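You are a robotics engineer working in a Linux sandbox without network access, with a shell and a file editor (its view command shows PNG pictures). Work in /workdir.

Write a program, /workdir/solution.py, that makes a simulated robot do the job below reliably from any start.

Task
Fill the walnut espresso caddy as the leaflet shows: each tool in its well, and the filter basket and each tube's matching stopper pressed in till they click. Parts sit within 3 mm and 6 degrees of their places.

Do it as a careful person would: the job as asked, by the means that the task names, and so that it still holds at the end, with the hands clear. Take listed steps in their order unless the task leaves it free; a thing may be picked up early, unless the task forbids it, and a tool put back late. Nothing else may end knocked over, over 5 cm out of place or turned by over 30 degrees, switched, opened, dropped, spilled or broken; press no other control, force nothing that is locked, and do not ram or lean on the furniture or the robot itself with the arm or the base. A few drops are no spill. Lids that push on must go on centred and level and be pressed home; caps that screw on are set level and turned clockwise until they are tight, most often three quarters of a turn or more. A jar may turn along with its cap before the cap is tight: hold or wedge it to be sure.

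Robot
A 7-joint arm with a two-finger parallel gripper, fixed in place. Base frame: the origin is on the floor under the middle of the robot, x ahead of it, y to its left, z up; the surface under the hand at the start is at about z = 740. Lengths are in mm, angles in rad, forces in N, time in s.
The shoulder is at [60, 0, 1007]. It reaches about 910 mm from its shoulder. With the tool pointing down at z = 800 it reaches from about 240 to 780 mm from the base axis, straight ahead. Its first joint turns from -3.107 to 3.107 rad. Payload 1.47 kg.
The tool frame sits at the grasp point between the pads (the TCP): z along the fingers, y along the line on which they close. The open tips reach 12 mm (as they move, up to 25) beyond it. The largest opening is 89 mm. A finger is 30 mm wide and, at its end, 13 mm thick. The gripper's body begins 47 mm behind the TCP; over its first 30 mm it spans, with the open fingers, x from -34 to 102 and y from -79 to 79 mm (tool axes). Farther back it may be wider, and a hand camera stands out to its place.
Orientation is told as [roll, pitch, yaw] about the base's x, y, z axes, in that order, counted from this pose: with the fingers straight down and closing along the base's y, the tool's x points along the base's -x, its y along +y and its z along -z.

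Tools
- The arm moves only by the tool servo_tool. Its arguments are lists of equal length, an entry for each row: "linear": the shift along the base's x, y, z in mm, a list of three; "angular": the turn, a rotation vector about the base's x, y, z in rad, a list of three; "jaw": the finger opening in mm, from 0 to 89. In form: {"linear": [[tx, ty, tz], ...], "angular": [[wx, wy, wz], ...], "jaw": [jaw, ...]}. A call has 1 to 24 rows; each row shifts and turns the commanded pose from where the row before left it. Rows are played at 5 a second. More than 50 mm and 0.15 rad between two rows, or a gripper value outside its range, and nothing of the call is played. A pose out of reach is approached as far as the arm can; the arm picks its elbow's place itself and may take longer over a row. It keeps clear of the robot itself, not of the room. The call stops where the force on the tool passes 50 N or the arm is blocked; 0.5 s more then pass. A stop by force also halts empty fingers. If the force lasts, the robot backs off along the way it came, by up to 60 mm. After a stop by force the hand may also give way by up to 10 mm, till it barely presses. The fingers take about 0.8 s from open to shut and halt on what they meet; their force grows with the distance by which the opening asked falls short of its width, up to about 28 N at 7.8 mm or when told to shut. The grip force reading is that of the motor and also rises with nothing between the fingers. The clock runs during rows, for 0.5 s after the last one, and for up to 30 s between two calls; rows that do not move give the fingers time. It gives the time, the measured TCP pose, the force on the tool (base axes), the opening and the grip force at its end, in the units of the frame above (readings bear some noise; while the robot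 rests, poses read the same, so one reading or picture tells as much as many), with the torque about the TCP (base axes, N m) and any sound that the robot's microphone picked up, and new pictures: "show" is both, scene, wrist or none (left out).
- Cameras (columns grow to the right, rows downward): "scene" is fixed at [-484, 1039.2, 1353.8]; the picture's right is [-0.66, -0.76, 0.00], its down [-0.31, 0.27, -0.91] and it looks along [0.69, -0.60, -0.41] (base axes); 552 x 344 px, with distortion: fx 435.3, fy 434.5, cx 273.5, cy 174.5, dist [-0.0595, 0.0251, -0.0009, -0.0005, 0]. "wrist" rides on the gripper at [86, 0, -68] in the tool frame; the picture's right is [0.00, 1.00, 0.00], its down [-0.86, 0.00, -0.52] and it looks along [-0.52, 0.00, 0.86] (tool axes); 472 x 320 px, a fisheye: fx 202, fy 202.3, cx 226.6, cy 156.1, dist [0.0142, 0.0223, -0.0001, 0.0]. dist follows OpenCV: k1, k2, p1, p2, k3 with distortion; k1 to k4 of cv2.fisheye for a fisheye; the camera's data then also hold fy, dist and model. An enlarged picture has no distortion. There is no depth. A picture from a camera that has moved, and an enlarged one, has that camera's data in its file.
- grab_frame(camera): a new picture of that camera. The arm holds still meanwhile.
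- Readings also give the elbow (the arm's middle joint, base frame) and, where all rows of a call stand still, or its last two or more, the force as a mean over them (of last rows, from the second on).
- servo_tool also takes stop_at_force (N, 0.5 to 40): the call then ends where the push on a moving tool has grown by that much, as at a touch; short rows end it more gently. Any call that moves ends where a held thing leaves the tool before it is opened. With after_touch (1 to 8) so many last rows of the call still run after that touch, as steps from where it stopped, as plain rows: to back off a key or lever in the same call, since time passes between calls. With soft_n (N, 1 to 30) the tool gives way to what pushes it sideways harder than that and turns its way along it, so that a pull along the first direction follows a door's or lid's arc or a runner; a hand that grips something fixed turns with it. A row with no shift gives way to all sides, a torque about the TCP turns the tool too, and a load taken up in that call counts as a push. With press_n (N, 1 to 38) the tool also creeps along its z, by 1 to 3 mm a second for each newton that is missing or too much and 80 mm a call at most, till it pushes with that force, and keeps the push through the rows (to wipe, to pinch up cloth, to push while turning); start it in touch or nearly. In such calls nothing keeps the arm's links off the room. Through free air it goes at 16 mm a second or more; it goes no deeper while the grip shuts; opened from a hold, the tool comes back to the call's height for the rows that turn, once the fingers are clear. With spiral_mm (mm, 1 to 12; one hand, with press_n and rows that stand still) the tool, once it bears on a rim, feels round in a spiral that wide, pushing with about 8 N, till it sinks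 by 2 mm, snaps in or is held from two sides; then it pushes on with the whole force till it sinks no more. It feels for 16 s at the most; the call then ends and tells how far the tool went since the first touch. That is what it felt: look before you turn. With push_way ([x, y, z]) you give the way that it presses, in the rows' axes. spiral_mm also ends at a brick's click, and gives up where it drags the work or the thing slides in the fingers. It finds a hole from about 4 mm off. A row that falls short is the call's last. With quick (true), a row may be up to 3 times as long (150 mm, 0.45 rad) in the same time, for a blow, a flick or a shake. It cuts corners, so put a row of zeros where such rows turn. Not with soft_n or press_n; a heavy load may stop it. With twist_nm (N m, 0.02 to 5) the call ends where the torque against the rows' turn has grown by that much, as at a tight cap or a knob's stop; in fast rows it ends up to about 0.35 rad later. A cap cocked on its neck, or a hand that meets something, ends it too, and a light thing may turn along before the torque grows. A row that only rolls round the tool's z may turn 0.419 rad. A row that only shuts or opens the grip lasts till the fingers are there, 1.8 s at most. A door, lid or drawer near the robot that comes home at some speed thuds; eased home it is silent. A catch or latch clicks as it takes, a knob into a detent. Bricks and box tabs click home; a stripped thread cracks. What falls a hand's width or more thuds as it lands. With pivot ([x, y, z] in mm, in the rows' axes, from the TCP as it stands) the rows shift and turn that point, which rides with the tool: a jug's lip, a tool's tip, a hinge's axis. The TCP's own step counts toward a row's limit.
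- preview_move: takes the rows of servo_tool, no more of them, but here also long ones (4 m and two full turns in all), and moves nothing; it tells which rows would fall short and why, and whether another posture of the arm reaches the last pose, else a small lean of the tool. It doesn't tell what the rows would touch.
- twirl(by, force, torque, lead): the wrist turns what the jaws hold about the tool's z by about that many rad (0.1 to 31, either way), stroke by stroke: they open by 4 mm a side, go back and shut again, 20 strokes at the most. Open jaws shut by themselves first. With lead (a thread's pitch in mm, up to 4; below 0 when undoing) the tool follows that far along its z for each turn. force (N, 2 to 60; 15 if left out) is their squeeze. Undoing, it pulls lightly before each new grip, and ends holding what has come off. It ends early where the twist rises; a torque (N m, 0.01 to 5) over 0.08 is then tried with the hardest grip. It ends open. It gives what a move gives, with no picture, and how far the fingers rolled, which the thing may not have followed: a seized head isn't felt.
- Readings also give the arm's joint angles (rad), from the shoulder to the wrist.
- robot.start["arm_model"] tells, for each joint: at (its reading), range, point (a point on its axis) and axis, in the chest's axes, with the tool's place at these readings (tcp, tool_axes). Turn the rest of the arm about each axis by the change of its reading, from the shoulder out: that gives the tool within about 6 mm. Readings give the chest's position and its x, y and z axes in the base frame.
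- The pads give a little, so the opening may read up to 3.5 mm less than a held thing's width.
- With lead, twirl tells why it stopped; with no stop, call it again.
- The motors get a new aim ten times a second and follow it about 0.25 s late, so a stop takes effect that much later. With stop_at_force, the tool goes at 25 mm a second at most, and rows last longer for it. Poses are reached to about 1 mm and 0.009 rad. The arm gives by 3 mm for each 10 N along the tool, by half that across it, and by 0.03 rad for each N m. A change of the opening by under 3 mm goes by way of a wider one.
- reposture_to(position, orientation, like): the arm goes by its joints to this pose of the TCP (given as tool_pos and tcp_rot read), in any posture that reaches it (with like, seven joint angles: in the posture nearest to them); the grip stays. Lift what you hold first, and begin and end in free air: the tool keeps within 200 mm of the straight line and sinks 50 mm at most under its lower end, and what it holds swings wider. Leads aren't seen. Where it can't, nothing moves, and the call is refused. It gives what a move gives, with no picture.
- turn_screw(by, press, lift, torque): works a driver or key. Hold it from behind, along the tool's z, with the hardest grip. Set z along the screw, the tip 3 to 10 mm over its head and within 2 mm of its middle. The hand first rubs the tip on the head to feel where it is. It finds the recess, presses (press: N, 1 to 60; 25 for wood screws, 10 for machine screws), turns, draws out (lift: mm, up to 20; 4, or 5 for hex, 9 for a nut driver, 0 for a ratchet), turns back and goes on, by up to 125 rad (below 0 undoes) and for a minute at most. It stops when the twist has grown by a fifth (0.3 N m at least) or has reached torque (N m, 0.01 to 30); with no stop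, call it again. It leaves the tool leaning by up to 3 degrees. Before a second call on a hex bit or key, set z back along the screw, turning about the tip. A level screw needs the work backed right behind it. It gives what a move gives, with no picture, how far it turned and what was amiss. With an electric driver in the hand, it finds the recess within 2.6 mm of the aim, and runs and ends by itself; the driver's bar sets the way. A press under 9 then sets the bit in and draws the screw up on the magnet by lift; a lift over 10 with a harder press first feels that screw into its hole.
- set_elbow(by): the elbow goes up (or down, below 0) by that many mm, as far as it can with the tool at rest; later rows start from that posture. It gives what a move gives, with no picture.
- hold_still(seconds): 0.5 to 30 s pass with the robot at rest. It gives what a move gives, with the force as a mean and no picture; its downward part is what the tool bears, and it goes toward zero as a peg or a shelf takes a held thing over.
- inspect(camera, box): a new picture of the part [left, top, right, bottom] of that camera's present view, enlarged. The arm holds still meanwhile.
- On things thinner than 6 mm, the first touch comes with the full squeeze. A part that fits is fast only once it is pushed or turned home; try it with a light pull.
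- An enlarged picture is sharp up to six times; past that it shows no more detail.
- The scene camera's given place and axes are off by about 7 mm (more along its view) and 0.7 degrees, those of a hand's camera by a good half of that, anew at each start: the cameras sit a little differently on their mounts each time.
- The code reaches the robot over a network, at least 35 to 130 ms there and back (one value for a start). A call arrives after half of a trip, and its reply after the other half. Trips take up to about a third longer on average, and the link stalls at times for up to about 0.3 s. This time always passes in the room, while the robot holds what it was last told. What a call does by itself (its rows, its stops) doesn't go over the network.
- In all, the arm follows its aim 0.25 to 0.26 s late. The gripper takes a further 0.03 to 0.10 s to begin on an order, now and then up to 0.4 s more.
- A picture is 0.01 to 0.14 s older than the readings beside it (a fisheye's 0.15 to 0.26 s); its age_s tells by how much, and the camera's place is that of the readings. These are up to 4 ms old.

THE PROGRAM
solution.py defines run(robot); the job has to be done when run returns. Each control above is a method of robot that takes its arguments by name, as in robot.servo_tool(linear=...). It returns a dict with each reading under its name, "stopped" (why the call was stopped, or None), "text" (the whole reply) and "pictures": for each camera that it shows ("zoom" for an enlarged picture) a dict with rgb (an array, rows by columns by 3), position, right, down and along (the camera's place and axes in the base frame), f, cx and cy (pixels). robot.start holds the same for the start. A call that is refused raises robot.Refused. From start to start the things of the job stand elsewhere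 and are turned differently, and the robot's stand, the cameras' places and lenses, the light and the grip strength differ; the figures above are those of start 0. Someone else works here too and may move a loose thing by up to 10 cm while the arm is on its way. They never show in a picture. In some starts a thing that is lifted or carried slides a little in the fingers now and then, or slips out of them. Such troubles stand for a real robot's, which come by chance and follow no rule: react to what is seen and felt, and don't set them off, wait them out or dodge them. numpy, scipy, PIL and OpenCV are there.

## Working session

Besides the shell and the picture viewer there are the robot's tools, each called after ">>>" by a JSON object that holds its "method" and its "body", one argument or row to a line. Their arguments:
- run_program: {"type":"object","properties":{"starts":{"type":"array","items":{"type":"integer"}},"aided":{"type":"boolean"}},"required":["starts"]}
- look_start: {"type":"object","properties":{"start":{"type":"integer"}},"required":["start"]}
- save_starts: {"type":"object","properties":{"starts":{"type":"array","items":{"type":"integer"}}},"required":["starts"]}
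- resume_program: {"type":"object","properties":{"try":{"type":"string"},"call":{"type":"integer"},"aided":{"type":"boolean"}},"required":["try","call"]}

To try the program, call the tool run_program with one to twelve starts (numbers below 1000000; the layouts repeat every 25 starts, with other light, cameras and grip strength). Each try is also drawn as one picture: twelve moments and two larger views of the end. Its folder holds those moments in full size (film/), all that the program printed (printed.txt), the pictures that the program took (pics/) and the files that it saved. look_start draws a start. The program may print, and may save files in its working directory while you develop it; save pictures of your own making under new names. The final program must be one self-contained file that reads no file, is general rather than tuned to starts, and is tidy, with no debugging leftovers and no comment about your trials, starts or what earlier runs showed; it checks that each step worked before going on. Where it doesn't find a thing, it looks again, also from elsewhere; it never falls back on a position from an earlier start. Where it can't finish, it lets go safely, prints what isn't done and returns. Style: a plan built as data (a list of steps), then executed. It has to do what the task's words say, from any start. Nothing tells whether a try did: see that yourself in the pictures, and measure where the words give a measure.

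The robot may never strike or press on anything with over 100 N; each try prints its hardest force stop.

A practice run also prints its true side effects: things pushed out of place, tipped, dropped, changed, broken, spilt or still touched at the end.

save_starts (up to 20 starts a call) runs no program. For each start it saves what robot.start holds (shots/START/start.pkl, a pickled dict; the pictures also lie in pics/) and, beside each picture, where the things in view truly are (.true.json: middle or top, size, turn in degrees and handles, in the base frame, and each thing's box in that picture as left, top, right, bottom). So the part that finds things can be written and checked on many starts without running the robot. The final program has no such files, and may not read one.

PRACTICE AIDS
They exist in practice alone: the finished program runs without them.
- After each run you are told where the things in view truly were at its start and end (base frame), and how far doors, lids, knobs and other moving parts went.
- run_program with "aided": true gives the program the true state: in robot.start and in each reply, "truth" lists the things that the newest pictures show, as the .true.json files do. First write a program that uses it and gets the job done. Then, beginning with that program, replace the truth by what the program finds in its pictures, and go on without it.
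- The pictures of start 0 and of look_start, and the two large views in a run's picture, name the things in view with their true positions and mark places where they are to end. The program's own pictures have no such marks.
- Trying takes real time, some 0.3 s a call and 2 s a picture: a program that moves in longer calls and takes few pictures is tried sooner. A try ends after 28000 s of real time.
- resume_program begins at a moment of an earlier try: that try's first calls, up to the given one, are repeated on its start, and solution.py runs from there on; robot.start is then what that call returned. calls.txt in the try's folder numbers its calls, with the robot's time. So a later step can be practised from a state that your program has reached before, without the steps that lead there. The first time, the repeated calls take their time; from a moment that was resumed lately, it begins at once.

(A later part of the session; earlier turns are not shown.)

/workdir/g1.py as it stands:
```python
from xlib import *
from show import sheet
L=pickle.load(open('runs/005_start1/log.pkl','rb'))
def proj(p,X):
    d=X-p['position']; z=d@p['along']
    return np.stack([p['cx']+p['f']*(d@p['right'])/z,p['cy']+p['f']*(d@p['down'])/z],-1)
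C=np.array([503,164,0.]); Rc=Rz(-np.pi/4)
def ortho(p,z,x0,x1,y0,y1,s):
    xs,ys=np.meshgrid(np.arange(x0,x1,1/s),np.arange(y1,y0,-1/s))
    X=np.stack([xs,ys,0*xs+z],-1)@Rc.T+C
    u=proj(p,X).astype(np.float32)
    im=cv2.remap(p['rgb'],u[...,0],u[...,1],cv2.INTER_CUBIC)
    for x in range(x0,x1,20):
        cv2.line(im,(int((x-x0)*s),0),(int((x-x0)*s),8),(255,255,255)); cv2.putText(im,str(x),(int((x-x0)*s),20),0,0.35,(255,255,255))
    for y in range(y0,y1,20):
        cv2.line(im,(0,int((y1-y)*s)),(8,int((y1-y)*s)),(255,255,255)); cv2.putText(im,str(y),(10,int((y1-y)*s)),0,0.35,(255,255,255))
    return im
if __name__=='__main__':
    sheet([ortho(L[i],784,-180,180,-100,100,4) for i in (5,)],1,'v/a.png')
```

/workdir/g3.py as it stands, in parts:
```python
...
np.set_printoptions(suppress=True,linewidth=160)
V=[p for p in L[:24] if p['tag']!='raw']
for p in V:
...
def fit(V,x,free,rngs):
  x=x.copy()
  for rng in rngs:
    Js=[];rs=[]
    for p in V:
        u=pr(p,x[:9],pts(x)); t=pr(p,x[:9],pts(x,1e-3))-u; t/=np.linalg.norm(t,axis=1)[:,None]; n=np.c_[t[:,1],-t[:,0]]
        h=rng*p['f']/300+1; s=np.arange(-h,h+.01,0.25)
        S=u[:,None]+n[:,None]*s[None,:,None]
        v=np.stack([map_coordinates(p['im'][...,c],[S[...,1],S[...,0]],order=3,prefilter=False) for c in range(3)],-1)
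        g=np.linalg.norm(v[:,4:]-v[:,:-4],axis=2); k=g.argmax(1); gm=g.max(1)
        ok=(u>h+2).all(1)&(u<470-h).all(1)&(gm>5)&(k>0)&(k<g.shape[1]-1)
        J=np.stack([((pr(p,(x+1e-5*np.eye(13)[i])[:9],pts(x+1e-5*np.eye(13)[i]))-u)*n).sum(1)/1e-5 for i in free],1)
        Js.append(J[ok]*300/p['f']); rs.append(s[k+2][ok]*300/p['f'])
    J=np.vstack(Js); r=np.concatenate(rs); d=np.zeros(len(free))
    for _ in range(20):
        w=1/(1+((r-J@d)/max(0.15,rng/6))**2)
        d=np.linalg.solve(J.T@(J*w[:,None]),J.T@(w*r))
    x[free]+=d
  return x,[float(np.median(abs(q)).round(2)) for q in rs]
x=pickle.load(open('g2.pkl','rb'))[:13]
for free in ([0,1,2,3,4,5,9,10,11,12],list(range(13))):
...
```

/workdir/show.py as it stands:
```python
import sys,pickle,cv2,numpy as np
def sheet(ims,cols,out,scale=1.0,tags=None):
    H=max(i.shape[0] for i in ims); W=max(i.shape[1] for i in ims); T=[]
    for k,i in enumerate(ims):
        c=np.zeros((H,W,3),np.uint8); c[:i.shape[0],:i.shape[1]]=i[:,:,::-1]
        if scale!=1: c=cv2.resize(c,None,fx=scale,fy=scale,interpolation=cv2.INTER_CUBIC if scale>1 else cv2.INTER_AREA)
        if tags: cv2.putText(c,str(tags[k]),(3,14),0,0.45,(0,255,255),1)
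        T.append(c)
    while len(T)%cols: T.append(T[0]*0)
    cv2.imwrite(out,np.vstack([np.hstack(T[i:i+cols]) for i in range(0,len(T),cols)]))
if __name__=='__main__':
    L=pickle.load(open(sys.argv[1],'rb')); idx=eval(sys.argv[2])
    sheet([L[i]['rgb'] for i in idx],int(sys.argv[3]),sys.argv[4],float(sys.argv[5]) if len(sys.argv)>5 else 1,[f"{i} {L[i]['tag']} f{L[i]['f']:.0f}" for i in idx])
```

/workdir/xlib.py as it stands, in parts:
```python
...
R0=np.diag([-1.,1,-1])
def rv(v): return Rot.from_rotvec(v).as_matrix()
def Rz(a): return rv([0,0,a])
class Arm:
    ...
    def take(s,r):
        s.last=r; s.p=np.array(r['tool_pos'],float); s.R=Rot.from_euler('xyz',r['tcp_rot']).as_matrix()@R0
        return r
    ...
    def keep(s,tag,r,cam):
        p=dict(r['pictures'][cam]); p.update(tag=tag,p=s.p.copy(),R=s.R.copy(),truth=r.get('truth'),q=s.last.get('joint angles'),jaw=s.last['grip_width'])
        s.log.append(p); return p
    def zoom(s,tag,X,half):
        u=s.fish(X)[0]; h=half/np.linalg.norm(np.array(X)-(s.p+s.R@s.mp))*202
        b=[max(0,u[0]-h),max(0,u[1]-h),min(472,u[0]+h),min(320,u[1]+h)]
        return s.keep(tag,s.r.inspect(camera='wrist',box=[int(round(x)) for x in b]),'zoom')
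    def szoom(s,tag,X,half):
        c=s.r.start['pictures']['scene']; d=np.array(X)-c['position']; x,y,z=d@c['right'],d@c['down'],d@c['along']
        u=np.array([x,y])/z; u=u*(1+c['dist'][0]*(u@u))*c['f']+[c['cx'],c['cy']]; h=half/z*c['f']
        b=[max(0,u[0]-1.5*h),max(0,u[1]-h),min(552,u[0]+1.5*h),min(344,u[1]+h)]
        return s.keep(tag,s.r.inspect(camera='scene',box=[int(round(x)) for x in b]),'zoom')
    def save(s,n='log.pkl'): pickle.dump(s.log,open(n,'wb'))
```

```bash
cd /workdir
cat > tr2.py <<'E'
import json,numpy as np,pickle
from xlib import Rz
TR={}
for s in range(25):
    T={}
    for cam in ['scene','wrist']:
        for t in json.load(open(f'shots/{s}/pics/000_{cam}.true.json'))['things']:
            T[(t['name'],tuple(t['centre']))]=t
    T=list(T.values()); b=[t for t in T if 'brush' in t['name']][0]
    yaw=np.radians(b['yaw']); R=Rz(yaw); C=np.array(b['centre'])-R@[55,167,0]; C[2]=0
    TR[s]=dict(C=C,yaw=yaw,things=T)
    c=[t for t in T if 'walnut' in t['name']]
    out=[]
    for t in T:
        q=R.T@(np.array(t['centre'])-C); t['q']=q
        if t['tilt']>8 or 'leaflet' in t['name']: out.append(f"{t['name'].replace('bean ','').replace('coffee ','').replace('tube stopper','stop')}({q[0]:.0f},{q[1]:.0f},{q[2]:.0f}) t{t['tilt']} y{t['yaw']-b['yaw']:.0f} r{np.hypot(t['centre'][0]-60,t['centre'][1]):.0f}")
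    print(s,C[:2].round(),c[0]['centre'][:2] if c else '',' | '.join(out))
Q=np.array([t['q'] for s in TR for t in TR[s]['things'] if 'leaflet' not in t['name']]); print(Q.min(0),Q.max(0))
pickle.dump(TR,open('TR.pkl','wb'))
E
python3 tr2.py
cat > e2.py <<'E'
S=np.array([60.,0,1007])
def frame(p,R):
    az=np.arctan2(p[1],p[0]-60); Q=Rz(-az)@R@R0; z=Q[:,2]
    ax=np.cross([0,0,1],z); t=ax/(np.linalg.norm(ax)+1e-12)*np.arctan2(np.linalg.norm(ax),z[2])
    M=rv(-t)@Q; psi=np.arctan2(M[1,0],M[0,0])%(2*np.pi)
    return np.r_[az,np.hypot(p[0]-60,p[1]),p[2],t[:2],psi]
def unframe(f):
    return np.array([60+f[1]*np.cos(f[0]),f[1]*np.sin(f[0]),f[2]]),Rz(f[0])@rv([f[3],f[4],0])@Rz(f[5])@R0
def swing(a,p,R,jaw=None):
    if jaw is not None: a.jaw=jaw
    f0,f1=frame(a.p,a.R),frame(p,R)
    q7=a.last['joint angles'][6]; f0[5]+=2*np.pi*np.round((np.pi-q7-f0[5])/(2*np.pi))
    n=1
    while 1:
        P=[unframe(f0+(f1-f0)*k/n) for k in range(n+1)]
        lin=[P[k+1][0]-P[k][0] for k in range(n)]; ang=[Rot.from_matrix(P[k+1][1]@P[k][1].T).as_rotvec() for k in range(n)]
        if max(map(np.linalg.norm,lin))<45 and max(map(np.linalg.norm,ang))<0.14: break
        n+=1
    for i in range(0,n,24):
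        r=a.take(a.r.servo_tool(linear=[list(x) for x in lin[i:i+24]],angular=[list(x) for x in ang[i:i+24]],jaw=[a.jaw]*len(lin[i:i+24])))
        if r['stopped']: print('STOP',r['stopped']); break
    print('err',np.round(a.p-p,1),Rot.from_matrix(a.R@R.T).as_rotvec().round(3),'psi %.2f'%f1[5],r['joint angles'],r['elbow'],'wd %.0f'%wdist(p,R))
    return r
def wdist(p,R):
    z=R[:,2]; d=p-247*z-S; h=d@z; return np.hypot(h,np.linalg.norm(d-h*z)-76)
def viewpose(cam,X,psi):
    d=(X-cam)/np.linalg.norm(X-cam); e=np.array([-np.sin(.33),0,np.cos(.33)])
    best=None
    for roll in np.arange(0,6.28,0.05):
        x=np.cross(d,[0,1,0.]); x/=np.linalg.norm(x); B=np.c_[x,np.cross(d,x),d]@Rz(roll)@rv([0,.33,0])
        p=cam-B@[86,0,-68]; c=abs(frame(p,B)[5]-psi)
        if best is None or c<best[0]: best=(c,p,B)
    return best[1:]
E
cat > e2r.py <<'E'
def run(robot):
    a=Arm(robot)
    b=[t for t in robot.start['truth'] if 'brush' in t['name']][0]
    Rc=Rz(np.radians(b['yaw'])); C=np.array(b['centre'])-Rc@[55,167,0]; C[2]=0
    W=lambda x,y,z: C+Rc@[x,y,z]
    # gripper shape
    sc=robot.start['pictures']['scene']; p=np.array([380,250,930.]); v=sc['position']-p; yaw=np.arctan2(v[1],v[0])
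    for dy,jaw in [(0,89),(0,30),(0,0),(np.pi/2,89)]:
        swing(a,p,Rz(yaw+dy)@R0,jaw); a.take(robot.hold_still(seconds=1))
        a.szoom('grip',p+[0,0,50],110); a.keep('raw',robot.grab_frame(camera='wrist'),'wrist')
    a.szoom('arm',p+[0,0,150],200)
    a.jaw=89
    rng=np.random.default_rng(0)
    for k in range(24):
        cam=W(rng.uniform(-200,200),rng.uniform(-100,150),rng.uniform(1020,1120))
        p,R=viewpose(cam,W(0,0,781),rng.uniform(1,5.3))
        if wdist(p,R)>630 or p[2]<900: continue
        swing(a,p,R); a.zoom('cal',W(0,0,781),165)
        if k%4==0:
            a.take(robot.hold_still(seconds=1)); print('  hold',a.p,a.last['tcp_rot']); a.zoom('cal2',W(0,0,781),165)
    a.save()
E
cat xlib.py e2.py e2r.py > solution.py
```

```text
0 [397. 199.] [397.0, 199.0] teal tube(81,291,752) t90 y179 r693 | tamper(-410,-45,782) t16 y147 r457
1 [503. 164.] [503.0, 164.0] 
2 [538. 199.] [538.0, 199.0] black dosing cup(-405,195,775) t17 y129 r705 | tamper(-448,-39,760) t99 y-93 r506 | filter basket(236,-107,762) t25 y15 r571
3 [503. 164.] [503.0, 164.0] yellow tube(-253,278,752) t90 y0 r709 | black dosing cup(-399,91,776) t20 y100 r557 | shot glass(-407,202,773) t18 y110 r665 | shot glass(88,280,761) t90 y178 r764 | red stop(-248,-127,753) t90 y1 r306
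4 [467. 128.]  red tube(-213,281,752) t90 y181 r659
5 [ 371. -290.] [371.0, -290.0] black dosing cup(-319,-115,776) t22 y203 r198 | copper leveller(-207,-110,766) t21 y-1 r217 | yellow stop(-197,233,753) t71 y189 r552 | teal stop(-391,4,752) t9 y260 r331
6 [397. 270.] [397.0, 270.0] black dosing cup(-410,69,774) t15 y-114 r616
7 [432. 164.] [432.0, 164.0] red stop(-390,222,752) t9 y67 r648
8 [397. 199.] [397.0, 199.0] shot glass(-404,-1,773) t20 y123 r487
9 [467. 128.] [468.0, 128.0] red tube(-107,260,774) t54 y-99 r644 | shot glass(109,278,761) t90 y2 r724 | espresso caddy leaflet(-280,373,873) t0 y-1 r756
10 [503. 234.]  copper leveller(-395,-67,765) t19 y-32 r480
11 [467. 270.] [468.0, 270.0] 
12 [432. 305.] [432.0, 305.0] shot glass(-126,277,761) t90 y182 r760 | copper leveller(-398,102,764) t17 y21 r678 | yellow stop(35,233,752) t9 y26 r717
13 [ 371. -240.] [371.0, -240.0] 
14 [ 371. -140.] [371.0, -140.0] teal tube(42,279,753) t90 y181 r617
15 [503.  93.] [503.0, 93.0] tamper(-408,219,782) t16 y14 r619 | copper leveller(-410,-44,763) t13 y20 r372
16 [538. 128.] [538.0, 128.0] teal tube(-72,262,765) t71 y25 r713 | shot glass(-405,-11,773) t20 y49 r446 | tamper(-447,-96,761) t99 y99 r388 | filter basket(294,-107,762) t24 y-128 r630
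17 [432. 164.] [432.0, 164.0] shot glass(-407,-25,773) t16 y137 r439 | tamper(-342,285,760) t99 y217 r692
18 [467. 199.] [468.0, 199.0] shot glass(-188,-119,774) t22 y-4 r312 | shot glass(-151,271,765) t79 y173 r699
19 [467. 270.] [468.0, 270.0] red tube(36,270,752) t90 y0 r760 | copper leveller(-407,-47,763) t14 y65 r531
20 [397. 270.] [397.0, 270.0] yellow tube(-315,272,752) t90 y-2 r751 | black dosing cup(-402,70,775) t18 y10 r613 | tamper(-113,262,760) t99 y152 r695 | copper leveller(-402,-27,764) t15 y217 r536 | portafilter(281,-102,763) t12 y14 r463
21 [397. 270.] [397.0, 270.0] shot glass(-179,285,761) t90 y185 r726
22 [467. 128.] [468.0, 128.0] black dosing cup(-402,185,775) t18 y73 r599 | tamper(-453,-65,760) t99 y-46 r404 | teal stop(-277,-109,752) t9 y9 r281
23 [503. 164.] [503.0, 164.0] black dosing cup(-176,236,777) t26 y-84 r666 | shot glass(-335,-120,774) t22 y-104 r338
24 [432. 305.] [432.0, 305.0] black dosing cup(-408,23,774) t15 y76 r618 | copper leveller(-405,206,763) t14 y-135 r772 | yellow stop(-63,-125,753) t90 y181 r354 | red stop(-329,244,753) t66 y200 r776
[-452.70266889 -127.15642097  750.        ] [375.31937188 290.74368671 806.        ]
```

>>> {"method": "run_program", "body": {
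  "starts": [26],
  "aided": true
}}

```text
start 26: the program ran to its end; ended at 85 s after 71 calls; force stops 0; side effects: none; picture: runs/006_start26/film.png
truly, at the start (base frame, mm): yellow bean tube middle [558.0, 254.0, 794.0], turned -39.0 degrees; red bean tube middle [678.0, 165.0, 794.0], turned 34.0 degrees; teal bean tube middle [559.0, 393.0, 794.0], turned 167.0 degrees; basket brush middle [660.0, 243.0, 806.0], turned -45.0 degrees; black dosing cup middle [307.0, 481.0, 781.0], turned -104.0 degrees; shot glass middle [292.0, 309.0, 780.0], turned -157.0 degrees; shot glass middle [720.0, 305.0, 768.0], turned 17.0 degrees; coffee tamper middle [415.0, 561.0, 789.0], turned -138.0 degrees; copper coffee leveller middle [237.0, 428.0, 769.0], turned -122.0 degrees; portafilter middle [809.0, 70.0, 766.0], turned 166.0 degrees; yellow tube stopper middle [296.0, 209.0, 750.0], turned 172.0 degrees; red tube stopper middle [614.0, 207.0, 762.0], turned 68.0 degrees; teal tube stopper middle [196.0, 368.0, 762.0], turned -147.0 degrees; filter basket middle [677.0, -103.0, 765.0], turned 161.0 degrees; walnut espresso caddy middle [503.0, 164.0, 774.0], turned -45.0 degrees; espresso caddy board middle [547.0, 207.0, 756.0], turned -45.0 degrees
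truly, at the end (base frame, mm): yellow bean tube middle [558.0, 254.0, 794.0], turned -39.0 degrees; red bean tube middle [678.0, 165.0, 794.0], turned 34.0 degrees; teal bean tube middle [559.0, 393.0, 794.0], turned 167.0 degrees; basket brush middle [660.0, 243.0, 806.0], turned -45.0 degrees; black dosing cup middle [307.0, 481.0, 781.0], turned -104.0 degrees; shot glass middle [292.0, 309.0, 780.0], turned -157.0 degrees; shot glass middle [720.0, 305.0, 768.0], turned 17.0 degrees; coffee tamper middle [415.0, 561.0, 789.0], turned -138.0 degrees; copper coffee leveller middle [237.0, 428.0, 769.0], turned -122.0 degrees; portafilter middle [809.0, 70.0, 766.0], turned 166.0 degrees; yellow tube stopper middle [296.0, 209.0, 750.0], turned 172.0 degrees; red tube stopper middle [614.0, 207.0, 762.0], turned 68.0 degrees; teal tube stopper middle [196.0, 368.0, 762.0], turned -147.0 degrees; filter basket middle [677.0, -103.0, 765.0], turned 161.0 degrees; walnut espresso caddy middle [503.0, 164.0, 774.0], turned -45.0 degrees; espresso caddy board middle [547.0, 207.0, 756.0], turned -45.0 degrees
216.4] wd 209
err [ 1.1  1.3 -0.4] [ 0. -0.  0.] psi 5.24 [0.674, 0.51, -0.915, 1.401, 0.677, 1.801, -2.503] [220.3, 74.8, 1245.8] wd 562
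err [-0.2 -1.5 -0.5] [ 0.    -0.006 -0.007] psi 2.69 [1.714, 0.724, -1.765, 1.85, 0.709, 1.457, -0.075] [83.2, 193.7, 1233.1] wd 479
err [ 1.4 -0.3 -0.3] [0.001 0.001 0.001] psi 2.35 [2.018, 0.119, -1.049, 2.046, -0.625, 1.288, 1.33] [77.9, 74.1, 1293.4] wd 434
  hold [413.1 287.9 978.6] [0.53, 0.513, -3.105]
err [-0.3  1.1 -0.4] [-0.004  0.006 -0.   ] psi 2.53 [1.517, 0.312, -1.033, 1.63, -0.051, 1.421, 0.625] [112.7, 113.1, 1279.6] wd 529
err [-1.  -0.1  0.9] [ 0.003 -0.003  0.002] psi 2.44 [1.422, -0.6, -0.855, 2.388, -0.717, 1.018, 1.265] [78.3, -141.2, 1265.5] wd 346
err [ 0.  -0.   0.6] [ 0.002 -0.     0.002] psi 3.66 [2.424, -0.457, -1.719, 1.806, -0.574, 1.405, -0.094] [197.8, -52.6, 1267.1] wd 489
err [ 21.2 -23.5  -2.2] [-0.001  0.245  0.16 ] psi 2.04 [3.058, -0.88, -1.552, 1.649, -1.244, 2.11, 1.583] [285.1, 35.0, 1195.9] wd 507
  hold [440.4 306.1 999.2] [0.578, 0.368, 3.136]
err [ 0.3 -0.3  0.8] [ 0.002 -0.006 -0.003] psi 1.65 [2.039, -1.258, -1.18, 1.848, -0.956, 1.695, 2.203] [227.9, -224.3, 1115.3] wd 471
err [  3.1 -32.1  11.9] [ 0.155  0.032 -0.014] psi 1.23 [3.061, -1.065, -1.709, 1.185, -1.133, 2.145, 2.429] [322.8, 29.3, 1142.2] wd 612
err [ 0.2 -1.5  0.4] [ 0.    -0.003  0.009] psi 3.47 [1.616, -1.719, -1.14, 2.791, -1.625, 1.468, 0.579] [122.3, -291.0, 985.6] wd 203
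err [ 1.2  0.4 -0.8] [-0.001  0.002 -0.005] psi 5.04 [2.669, -1.264, -1.307, 1.442, -1.176, 2.077, -1.187] [326.9, -82.9, 1107.8] wd 546
  hold [538.4 194.9 971.3] [-0.236, 0.018, -0.864]
err [-0.2 -0.4 -0.8] [ 0.004 -0.002  0.003] psi 4.98 [1.936, -1.681, -0.958, 2.241, -1.211, 1.747, -0.986] [203.4, -260.1, 1004.8] wd 366
err [0.2 1.  1.6] [ 0.006 -0.004 -0.004] psi 2.83 [2.697, -0.843, -1.513, 1.616, -1.028, 1.847, 0.986] [278.0, -47.0, 1205.0] wd 517
err [-0.2  0.3 -2.3] [-0.005  0.002  0.004] psi 2.99 [2.695, -0.918, -1.487, 1.307, -0.969, 1.941, 0.71] [287.9, -50.3, 1187.4] wd 574
err [-0.7  0.6  0.9] [ 0.002 -0.006  0.003] psi 4.36 [2.119, -1.55, -1.161, 1.634, -0.96, 1.805, -0.546] [257.2, -224.7, 1034.9] wd 516
  hold [554.5  66.8 979.5] [-0.353, 0.443, -1.869]
err [ 1.  -1.4  0.8] [-0.005 -0.     0.001] psi 5.01 [2.745, -1.23, -1.302, 1.121, -1.094, 2.155, -1.269] [330.8, -56.5, 1118.0] wd 595
err [ 0.1 -1.  -0.2] [-0.003  0.006 -0.006] psi 5.16 [3.044, -1.08, -1.368, 1.084, -1.196, 2.283, -1.426] [319.8, 24.3, 1150.8] wd 599
```

```bash
cd /workdir; python3 show.py runs/006*/log.pkl "[0,2,4,6,8,1,3,5]" 3 v/a.png
```

```text
(no output)
```

View /workdir/v/a.png

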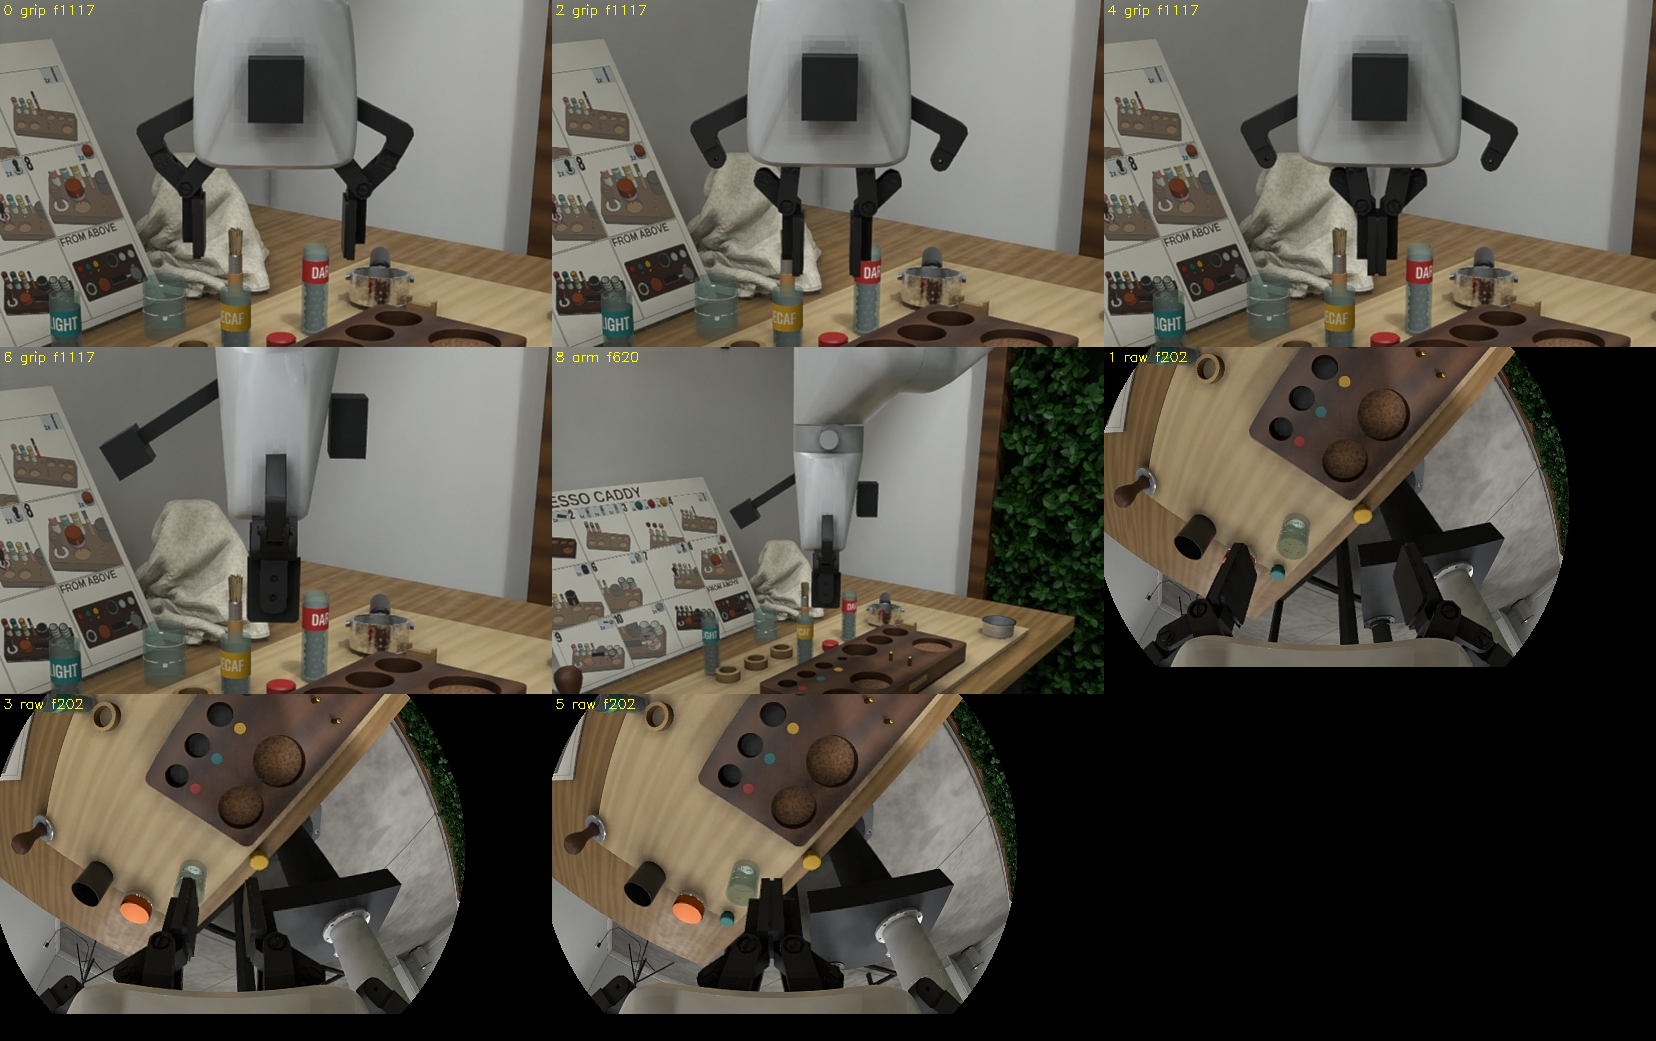

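```bash
cd /workdir; head -16 runs/006*/printed.txt; cat > g5.py <<'E'
src=open('g3.py').read().split("x=pickle")[0].replace("V=[p for p in L[:24] if p['tag']!='raw']","L=pickle.load(open('runs/006_start26/log.pkl','rb')); V=[p for p in L if p['tag'].startswith('cal')]")
exec(src.replace("rs.append(s[k+2][ok]*300/p['f'])","kk=np.clip(k,1,g.shape[1]-2); ii=np.arange(len(k)); a_,b_,c_=g[ii,kk-1],g[ii,kk],g[ii,kk+1]; rs.append((s[k+2]+0.25*0.5*(a_-c_)/(a_-2*b_+c_-1e-9))[ok]*300/p['f'])"))
s,c=0.52,0.854; n=np.hypot(s,c); s/=n; c/=n
M=np.array([[0,1,0],[-c,0,-s],[-s,0,c]]).T
x=np.r_[np.zeros(6),-.5,-.5,0,502.8,163.7,781,-np.pi/4]
for mode in ['given','tool','fk']:
    for p in V:
        if mode=='given': p['g']=(p['position'].copy(),p['A'].copy())
        if mode=='tool': p['position']=p['p']+p['R']@[86,0,-68]; p['A']=p['R']@M
        if mode=='fk': p['position']=(p['position']+p['g'][0])/2; p['A']=Rot.from_matrix([p['A'],p['g'][1]]).mean().as_matrix()
    y,e=fit(V,x,[0,1,2,3,4,5,9,10,11,12],[7,6,5,4,3,2,2,1.5,1.5,1]); print(mode,y.round(4),np.mean(e))
    y,e=fit(V,y,list(range(13)),[1.5,1.5,1]); print(mode,y.round(4),np.mean(e))
    D=[]
    for p in V:
        z,e=fit([p],y,[9,10,12],[2,1.5,1,1]); D.append(np.r_[(z-y)[[9,10]],(z-y)[12]*1000,e])
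    print(np.array(D).T.round(2)); print(np.std(D,0))
for p in V[:12]: print(p['tag'],(p['g'][0]-p['p']-p['R']@[86,0,-68]).round(2), Rot.from_matrix(p['g'][1]@(p['R']@M).T).as_rotvec().round(4))
E
python3 g5.py
```

```text
err [ 0.1 -0.1 -1.3] [-0.004  0.003  0.   ] psi 2.33 [0.682, -0.162, -0.017, 2.332, -0.005, 0.976, 0.815] [66.0, 3.9, 1304.7] wd 371
err [-0.1 -0.2 -0.1] [ 0.     0.002 -0.004] psi 2.33 [0.681, -0.168, -0.019, 2.334, -0.002, 0.976, 0.815] [62.2, 1.7, 1305.5] wd 371
err [0.  0.2 0.1] [ 0.002  0.002 -0.004] psi 2.33 [0.682, -0.168, -0.019, 2.334, 0.0, 0.976, 0.813] [61.7, 0.4, 1303.3] wd 371
err [-0.1  0.5  0.1] [0.005 0.001 0.009] psi 3.90 [0.857, -0.173, -0.188, 2.335, -0.033, 0.972, -0.742] [68.9, -5.2, 1306.5] wd 371
err [ 0.3 -0.1  0.2] [-0.002  0.003 -0.005] psi 1.07 [0.723, 0.218, -0.365, 1.815, 0.042, 1.251, 2.042] [155.3, 59.7, 1285.4] wd 493
  hold [521.3 181.8 948.9] [0.099, 0.094, 1.454]
err [-0.9 -0.6 -0. ] [-0.001 -0.002 -0.003] psi 1.75 [0.578, -0.129, -0.442, 1.979, 0.129, 1.234, 1.293] [79.5, -12.7, 1304.4] wd 460
err [ 1.1  0.6 -0.5] [-0.005  0.001  0.007] psi 2.82 [0.534, 0.126, -0.447, 1.826, 0.311, 1.3, 0.082] [143.7, 22.7, 1290.7] wd 488
  hold [539.8 109.7 994.4] [-0.227, -0.124, 3.06]
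err [-1.1 -0.3  0.6] [-0.002  0.003  0.001] psi 3.81 [0.721, -0.977, 0.012, 2.878, -0.531, 0.747, -0.187] [-102.2, -140.2, 1216.4] wd 209
err [ 1.1  1.3 -0.4] [ 0. -0.  0.] psi 5.24 [0.674, 0.51, -0.915, 1.401, 0.677, 1.801, -2.503] [220.3, 74.8, 1245.8] wd 562
err [-0.2 -1.5 -0.5] [ 0.    -0.006 -0.007] psi 2.69 [1.714, 0.724, -1.765, 1.85, 0.709, 1.457, -0.075] [83.2, 193.7, 1233.1] wd 479
err [ 1.4 -0.3 -0.3] [0.001 0.001 0.001] psi 2.35 [2.018, 0.119, -1.049, 2.046, -0.625, 1.288, 1.33] [77.9, 74.1, 1293.4] wd 434
  hold [413.1 287.9 978.6] [0.53, 0.513, -3.105]
err [-0.3  1.1 -0.4] [-0.004  0.006 -0.   ] psi 2.53 [1.517, 0.312, -1.033, 1.63, -0.051, 1.421, 0.625] [112.7, 113.1, 1279.6] wd 529
err [-1.  -0.1  0.9] [ 0.003 -0.003  0.002] psi 2.44 [1.422, -0.6, -0.855, 2.388, -0.717, 1.018, 1.265] [78.3, -141.2, 1265.5] wd 346
given [  2.4056  -2.4156  -3.9083  -0.       0.0097  -0.0023  -0.5     -0.5      0.     502.8013 162.465  780.2036  -0.7814] 0.46
given [  2.2557  -2.0996  -4.3134  -0.       0.0095  -0.0021  -0.7238  -0.1265   0.0018 502.7976 162.4281 780.1445  -0.7815] 0.46148148148148144
[[-0.71 -0.23 -0.09  1.42  0.12  0.83 -0.39 -0.08  2.14 -0.28  0.83 -0.05  0.62 -1.01 -0.15  0.52 -0.81 -0.58  0.12 -0.17  0.33 -0.38  0.33  1.17  0.23  2.01
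  -0.37]
 [-1.64  0.28  0.26 -1.37  0.18 -0.13 -0.45 -1.    0.67 -0.21 -1.86  0.69  0.46 -1.28  0.03 -0.86  1.6   0.   -0.52  0.48 -0.44  0.79 -0.09  1.57  0.48 -0.94
  -0.78]
 [-3.18  0.33 -1.69  4.1   0.54  0.6  -4.05 -7.12  1.62 -1.19 -3.81  2.09  2.31 -3.5  -0.89 -0.3   3.97  2.65 -1.68  0.43 -1.44  5.41 -0.37  5.5  -0.86 -3.68
  -1.81]
 [ 0.12  0.15  0.14  0.21  0.11  0.24  0.11  0.13  0.16  0.12  0.11  0.12  0.16  0.14  0.11  0.1   0.19  0.18  0.19  0.2   0.13  0.12  0.13  0.19  0.13  0.18
   0.19]]
[0.77864706 0.86990602 2.99903741 0.0369666 ]
tool [  3.22    -3.0358  -3.8004   0.0036   0.0061   0.0029  -0.5     -0.5      0.     502.6856 163.122  781.8246  -0.7871] 0.4914814814814815
tool [  2.9302  -2.8627  -4.7595   0.0038   0.0057   0.0035  -0.8761  -0.3888   0.0035 502.6677 163.1602 781.7453  -0.7873] 0.49407407407407405
[[-0.25 -0.34 -0.06  1.09  0.    0.54 -0.17  0.73  2.98  0.26  0.76 -0.13  0.16 -0.5  -0.4   0.55 -0.42 -0.76  0.15  0.14  0.19 -0.4   0.12  1.09 -0.21  1.98
  -0.36]
 [-1.38  0.4   0.27 -1.37 -0.12  0.09 -0.75 -1.09 -0.49  0.35 -1.58  1.74  0.67 -0.46 -0.08 -1.05  1.42  0.36 -0.34  0.84 -0.46  1.22 -0.14  1.92  0.55 -2.08
  -1.89]
 [-4.19  1.23 -1.87  6.49  1.06 -0.07 -3.01 -7.8   0.95  0.84 -3.52  4.5   3.02 -0.99 -1.16 -1.16  2.77  3.96 -0.33  0.79 -1.65  4.16 -1.51  7.49  1.03 -3.87
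  -3.06]
 [ 0.15  0.13  0.13  0.22  0.1   0.12  0.15  0.14  0.2   0.13  0.11  0.12  0.16  0.14  0.12  0.11  0.15  0.2   0.19  0.19  0.14  0.13  0.15  0.15  0.09  0.15
   0.2 ]]
[0.79694281 1.04654899 3.38889103 0.03297752]
fk [  2.7605  -2.6873  -3.8877   0.0018   0.0079   0.0002  -0.5     -0.5      0.     502.7354 162.8948 781.0246  -0.7839] 0.47814814814814816
fk [  2.601   -2.578   -4.2175   0.0016   0.0075   0.0007  -0.7651  -0.3228   0.0014 502.7224 162.875  780.9573  -0.7843] 0.4788888888888889
[[-0.43 -0.22 -0.06  1.22  0.03  0.66 -0.27  0.3   2.54 -0.02  0.77 -0.12  0.33 -0.77 -0.29  0.57 -0.58 -0.73  0.16  0.01  0.25 -0.42  0.18  1.09 -0.03  2.
  -0.36]
 [-1.57  0.3   0.29 -1.39  0.02 -0.12 -0.73 -1.05  0.08  0.05 -1.74  1.2   0.48 -0.88 -0.04 -0.96  1.49  0.12 -0.59  0.5  -0.6   0.98 -0.15  1.62  0.4  -1.67
  -1.46]
 [-3.98  0.55 -2.03  5.08  0.64  0.14 -3.59 -7.65  1.14 -0.25 -3.77  3.13  2.49 -2.39 -1.19 -1.    3.22  3.24 -1.27  0.44 -1.64  4.66 -1.05  6.5   0.06 -3.93
  -2.51]
 [ 0.14  0.14  0.15  0.21  0.09  0.19  0.12  0.13  0.18  0.1   0.11  0.12  0.15  0.14  0.11  0.09  0.15  0.18  0.18  0.18  0.13  0.13  0.13  0.16  0.11  0.16
   0.18]]
[0.76383412 0.93217935 3.15587889 0.03148366]
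cal [-0.34 -1.4  -2.14] [-0.0034  0.0012  0.0011]
cal2 [-0.04 -1.49 -1.74] [-0.0034  0.0006 -0.0013]
cal [ 0.09 -1.71 -2.18] [-0.0019 -0.0018 -0.0012]
cal [ 0.61 -1.48 -1.81] [ 0.0009 -0.0043 -0.0034]
cal2 [ 0.52 -0.92 -1.91] [ 0.0009 -0.0043 -0.0016]
cal [-0.19 -0.37 -1.15] [ 0.0029 -0.0027  0.0016]
cal [-0.47 -0.64 -1.39] [ 0.0041  0.0025 -0.0012]
cal [ 0.24 -1.06 -1.75] [ 0.0007 -0.0026  0.    ]
cal [ 0.33 -0.06 -1.55] [ 0.0002 -0.001   0.0029]
cal2 [ 0.55 -1.14 -1.23] [-0.0008 -0.0029 -0.0001]
cal [ 0.51 -1.32 -1.51] [ 0.0002 -0.0045  0.0002]
cal [ 0.61 -1.7  -1.77] [-0.0018 -0.0035 -0.0033]
```

```bash
cd /workdir; cat > e3.py <<'E'
class Kin:
    def __init__(s,m):
        s.at=np.array(m['at']); s.pt=np.array(m['point'])+[0,0,1007]; s.ax=np.array(m['axis']); s.ax/=np.linalg.norm(s.ax,axis=1)[:,None]
        s.tcp=np.array(m['tcp'])+[0,0,1007]; s.R=np.array(m['tool_axes']).T; s.rng=np.array(m['range'])
    def fk(s,q):
        R=np.eye(3); t=np.zeros(3); P=[];A=[]
        E=Rot.from_rotvec(s.ax*(q-s.at)[:,None]).as_matrix()
        for i in range(7):
            P.append(R@s.pt[i]+t); A.append(R@s.ax[i]); t=t+R@(s.pt[i]-E[i]@s.pt[i]); R=R@E[i]
        return R@s.tcp+t,R@s.R,np.array(P),np.array(A)
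    def ik(s,p,R):
        f=frame(p,R); q=np.array([f[0],0.2,0,1.7,0,1.3,np.pi-f[5]])
        for i in range(60):
            x,Q,P,A=s.fk(q); e=np.r_[(p-x)/300,Rot.from_matrix(R@Q.T).as_rotvec()]
            J=np.r_[np.cross(A,x-P).T/300,A.T]
            J=np.r_[J,[[0,0,0.05,0,0,0,0]]]; e7=np.r_[e,-0.05*q[2]*(i<40)]
            d=np.linalg.solve(J.T@J+1e-4*np.eye(7),J.T@e7); q=q+d*min(1,0.4/abs(d).max())
        return q,np.linalg.norm(e)
def euler(R): return list(Rot.from_matrix(R@R0).as_euler('xyz'))
E
cat > e3r.py <<'E'
def run(robot):
    a=Arm(robot); K=Kin(robot.start['arm_model'])
    b=[t for t in robot.start['truth'] if 'brush' in t['name']][0]
    Rc=Rz(np.radians(b['yaw'])); C=np.array(b['centre'])-Rc@[55,167,0]; C[2]=0
    W=lambda x,y,z: C+Rc@[x,y,z]
    rng=np.random.default_rng(1)
    def pr(t,p,R):
        x,Q,_,_=K.fk(np.array(a.last['joint angles']))
        print(t,a.last['clock'],np.round(a.p-p,1),(1000*Rot.from_matrix(a.R@R.T).as_rotvec()).round(),a.last['joint angles'],'fk',np.round(x-a.p,1))
    for k in range(14):
        cam=W(rng.uniform(-150,150),rng.uniform(-50,150),rng.uniform(1050,1120))
        p,R=viewpose(cam,W(0,0,781),rng.uniform(1,5.3))
        if wdist(p,R)>630 or p[2]<900: continue
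        q,e=K.ik(p,R); print('ik',q.round(2),round(e,4))
        if k%2:
            try: a.take(robot.reposture_to(position=list(p),orientation=euler(R),like=list(q))); pr('rep',p,R)
            except robot.Refused as ex: print('refused',ex); continue
        else:
            swing(a,p,R); pr('swing',p,R)
            a.take(robot.set_elbow(by=300)); pr('elbow',p,R)
        a.zoom('cal',W(0,0,781),165)
        a.take(robot.hold_still(seconds=0.5)); pr('hold',p,R); a.zoom('cal2',W(0,0,781),165)
        if k<4:
            for d in ([0,0,0],[0,0,0],[0.3,0,0],[0.3,0,0],[0.3,0,0],[-0.3,0,0],[-0.3,0,0],[-0.3,0,0]):
                a.take(robot.servo_tool(linear=[d,[0,0,0]],angular=[[0,0,0]]*2,jaw=[89]*2)); pr(str(d),p,R)
                if k==0: a.zoom('cal3',W(0,0,781),165)
    a.save()
E
cat xlib.py e2.py e3.py e3r.py > solution.py
```

```text
(no output)
```

>>> {"method": "run_program", "body": {
  "starts": [26],
  "aided": true
}}

```text
start 26: the program ran to its end; ended at 79 s after 77 calls; force stops 0; side effects: none; picture: runs/007_start26/film.png
truly, at the start (base frame, mm): yellow bean tube middle [558.0, 254.0, 794.0], turned -39.0 degrees; red bean tube middle [678.0, 165.0, 794.0], turned 34.0 degrees; teal bean tube middle [559.0, 393.0, 794.0], turned 167.0 degrees; basket brush middle [660.0, 243.0, 806.0], turned -45.0 degrees; black dosing cup middle [307.0, 481.0, 781.0], turned -104.0 degrees; shot glass middle [292.0, 309.0, 780.0], turned -157.0 degrees; shot glass middle [720.0, 305.0, 768.0], turned 17.0 degrees; coffee tamper middle [415.0, 561.0, 789.0], turned -138.0 degrees; copper coffee leveller middle [237.0, 428.0, 769.0], turned -122.0 degrees; portafilter middle [809.0, 70.0, 766.0], turned 166.0 degrees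; yellow tube stopper middle [296.0, 209.0, 750.0], turned 172.0 degrees; red tube stopper middle [614.0, 207.0, 762.0], turned 68.0 degrees; teal tube stopper middle [196.0, 368.0, 762.0], turned -147.0 degrees; filter basket middle [677.0, -103.0, 765.0], turned 161.0 degrees; walnut espresso caddy middle [503.0, 164.0, 774.0], turned -45.0 degrees; espresso caddy board middle [547.0, 207.0, 756.0], turned -45.0 degrees
truly, at the end (base frame, mm): yellow bean tube middle [558.0, 254.0, 794.0], turned -39.0 degrees; red bean tube middle [678.0, 165.0, 794.0], turned 34.0 degrees; teal bean tube middle [559.0, 393.0, 794.0], turned 167.0 degrees; basket brush middle [660.0, 243.0, 806.0], turned -45.0 degrees; black dosing cup middle [307.0, 481.0, 781.0], turned -104.0 degrees; shot glass middle [292.0, 309.0, 780.0], turned -157.0 degrees; shot glass middle [720.0, 305.0, 768.0], turned 17.0 degrees; coffee tamper middle [415.0, 561.0, 789.0], turned -138.0 degrees; copper coffee leveller middle [237.0, 428.0, 769.0], turned -122.0 degrees; portafilter middle [809.0, 70.0, 766.0], turned 166.0 degrees; yellow tube stopper middle [296.0, 209.0, 750.0], turned 172.0 degrees; red tube stopper middle [614.0, 207.0, 762.0], turned 68.0 degrees; teal tube stopper middle [196.0, 368.0, 762.0], turned -147.0 degrees; filter basket middle [677.0, -103.0, 765.0], turned 161.0 degrees; espresso caddy board middle [547.0, 207.0, 756.0], turned -45.0 degrees; walnut espresso caddy middle [503.0, 164.0, 774.0], turned -45.0 degrees
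8, 0.843] [232.5, 99.1, 1226.7] wd 612
swing 51.7 [-0.6  1.1 -1. ] [ 1. -1.  1.] [0.632, 0.576, -0.473, 1.087, 0.188, 1.778, 0.843] fk [0.2 0.2 0.3]
elbow 52.6 [-0.3  0.5 -0.9] [2. 1. 3.] [0.63, 0.576, -0.473, 1.087, 0.188, 1.778, 0.84] fk [ 0.2 -0.3  0.2]
hold 53.7 [-0.3  0.5 -0.9] [2. 1. 3.] [0.63, 0.576, -0.473, 1.087, 0.188, 1.778, 0.84] fk [ 0.2 -0.3  0.2]
ik [ 0.92  0.76 -0.    1.   -0.57  1.94  1.83] 0.0
rep 55.8 [0.3 0.2 0.3] [-2.  2. -2.] [0.932, 0.768, -0.024, 0.995, -0.56, 1.944, 1.819] fk [-0.5  0.6 -0.3]
hold 57.0 [ 0.4 -0.  -0.1] [-0.  1. -3.] [0.932, 0.764, -0.026, 1.0, -0.56, 1.941, 1.822] fk [-0.2 -0.   0.7]
ik [ 0.99  0.39 -0.    1.62 -0.63  1.63  2.31] 0.0
rep 58.7 [-0.  -0.5 -0.4] [-1. -2.  2.] [1.014, 0.386, -0.03, 1.63, -0.623, 1.625, 2.304] fk [ 0.5 -1.  -0.5]
hold 59.8 [ 0.3 -0.1  0.1] [-2.  1.  2.] [1.014, 0.387, -0.028, 1.625, -0.621, 1.627, 2.302] fk [-0.2  0.2 -0.1]
ik [ 0.58  0.43 -0.    1.31 -0.26  1.65  1.16] 0.0
err [-0.4 -0.4 -0.2] [-0.    -0.002 -0.001] psi 2.12 [0.592, 0.429, -0.012, 1.321, -0.251, 1.649, 1.155] [200.2, 100.1, 1253.6] wd 582
swing 62.1 [-0.4 -0.4 -0.2] [-0. -2. -1.] [0.592, 0.429, -0.012, 1.321, -0.251, 1.649, 1.155] fk [-0.6  1.1  0.1]
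elbow 63.0 [-0.6 -0.2 -0.1] [-1. -3. -1.] [0.592, 0.428, -0.012, 1.321, -0.253, 1.649, 1.159] fk [-0.1  0.5  0.6]
hold 64.1 [-0.6 -0.2 -0.1] [-1. -3. -1.] [0.592, 0.428, -0.012, 1.321, -0.253, 1.649, 1.159] fk [-0.1  0.5  0.6]
ik [-0.04  0.32 -0.    1.57  0.42  1.53 -1.37] 0.0
rep 67.9 [-0.1 -0.   0.1] [-1. -2. -0.] [-0.061, 0.312, 0.03, 1.576, 0.41, 1.527, -1.361] fk [-0.4 -0.4  0.2]
hold 69.0 [-0.1  0.1 -0. ] [-3. -1. -0.] [-0.061, 0.312, 0.03, 1.576, 0.41, 1.527, -1.36] fk [-0.4 -0.5  0.3]
ik [ 0.5   0.22 -0.    1.54 -0.08  1.51 -1.22] 0.0
err [ 0.2 -1.1 -0.3] [ 0.     0.001 -0.001] psi 4.41 [0.314, 0.22, 0.208, 1.543, -0.122, 1.511, -1.185] [163.0, 45.3, 1280.5] wd 546
swing 71.0 [ 0.2 -1.1 -0.3] [ 0.  1. -1.] [0.314, 0.22, 0.208, 1.543, -0.122, 1.511, -1.185] fk [ 0.2  0.  -0.1]
elbow 71.9 [-0.5  0.1 -0.4] [ 2. -1.  2.] [0.314, 0.216, 0.209, 1.546, -0.12, 1.508, -1.187] fk [ 0.3 -0.3  1. ]
hold 73.0 [-0.5  0.2 -0.3] [ 2. -1.  2.] [0.314, 0.216, 0.209, 1.546, -0.12, 1.508, -1.187] fk [ 0.3 -0.4  0.9]
ik [ 0.89  0.66  0.    1.23 -0.55  1.81  2.06] 0.0
rep 77.6 [ 0.1 -0.2  0.1] [ 1. -2.  0.] [0.925, 0.658, -0.058, 1.239, -0.522, 1.796, 2.049] fk [ 0.1 -0.   0.6]
hold 78.8 [ 0.2 -0.3  0.1] [1. 0. 1.] [0.925, 0.658, -0.058, 1.239, -0.522, 1.796, 2.049] fk [-0.   0.1  0.6]
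```

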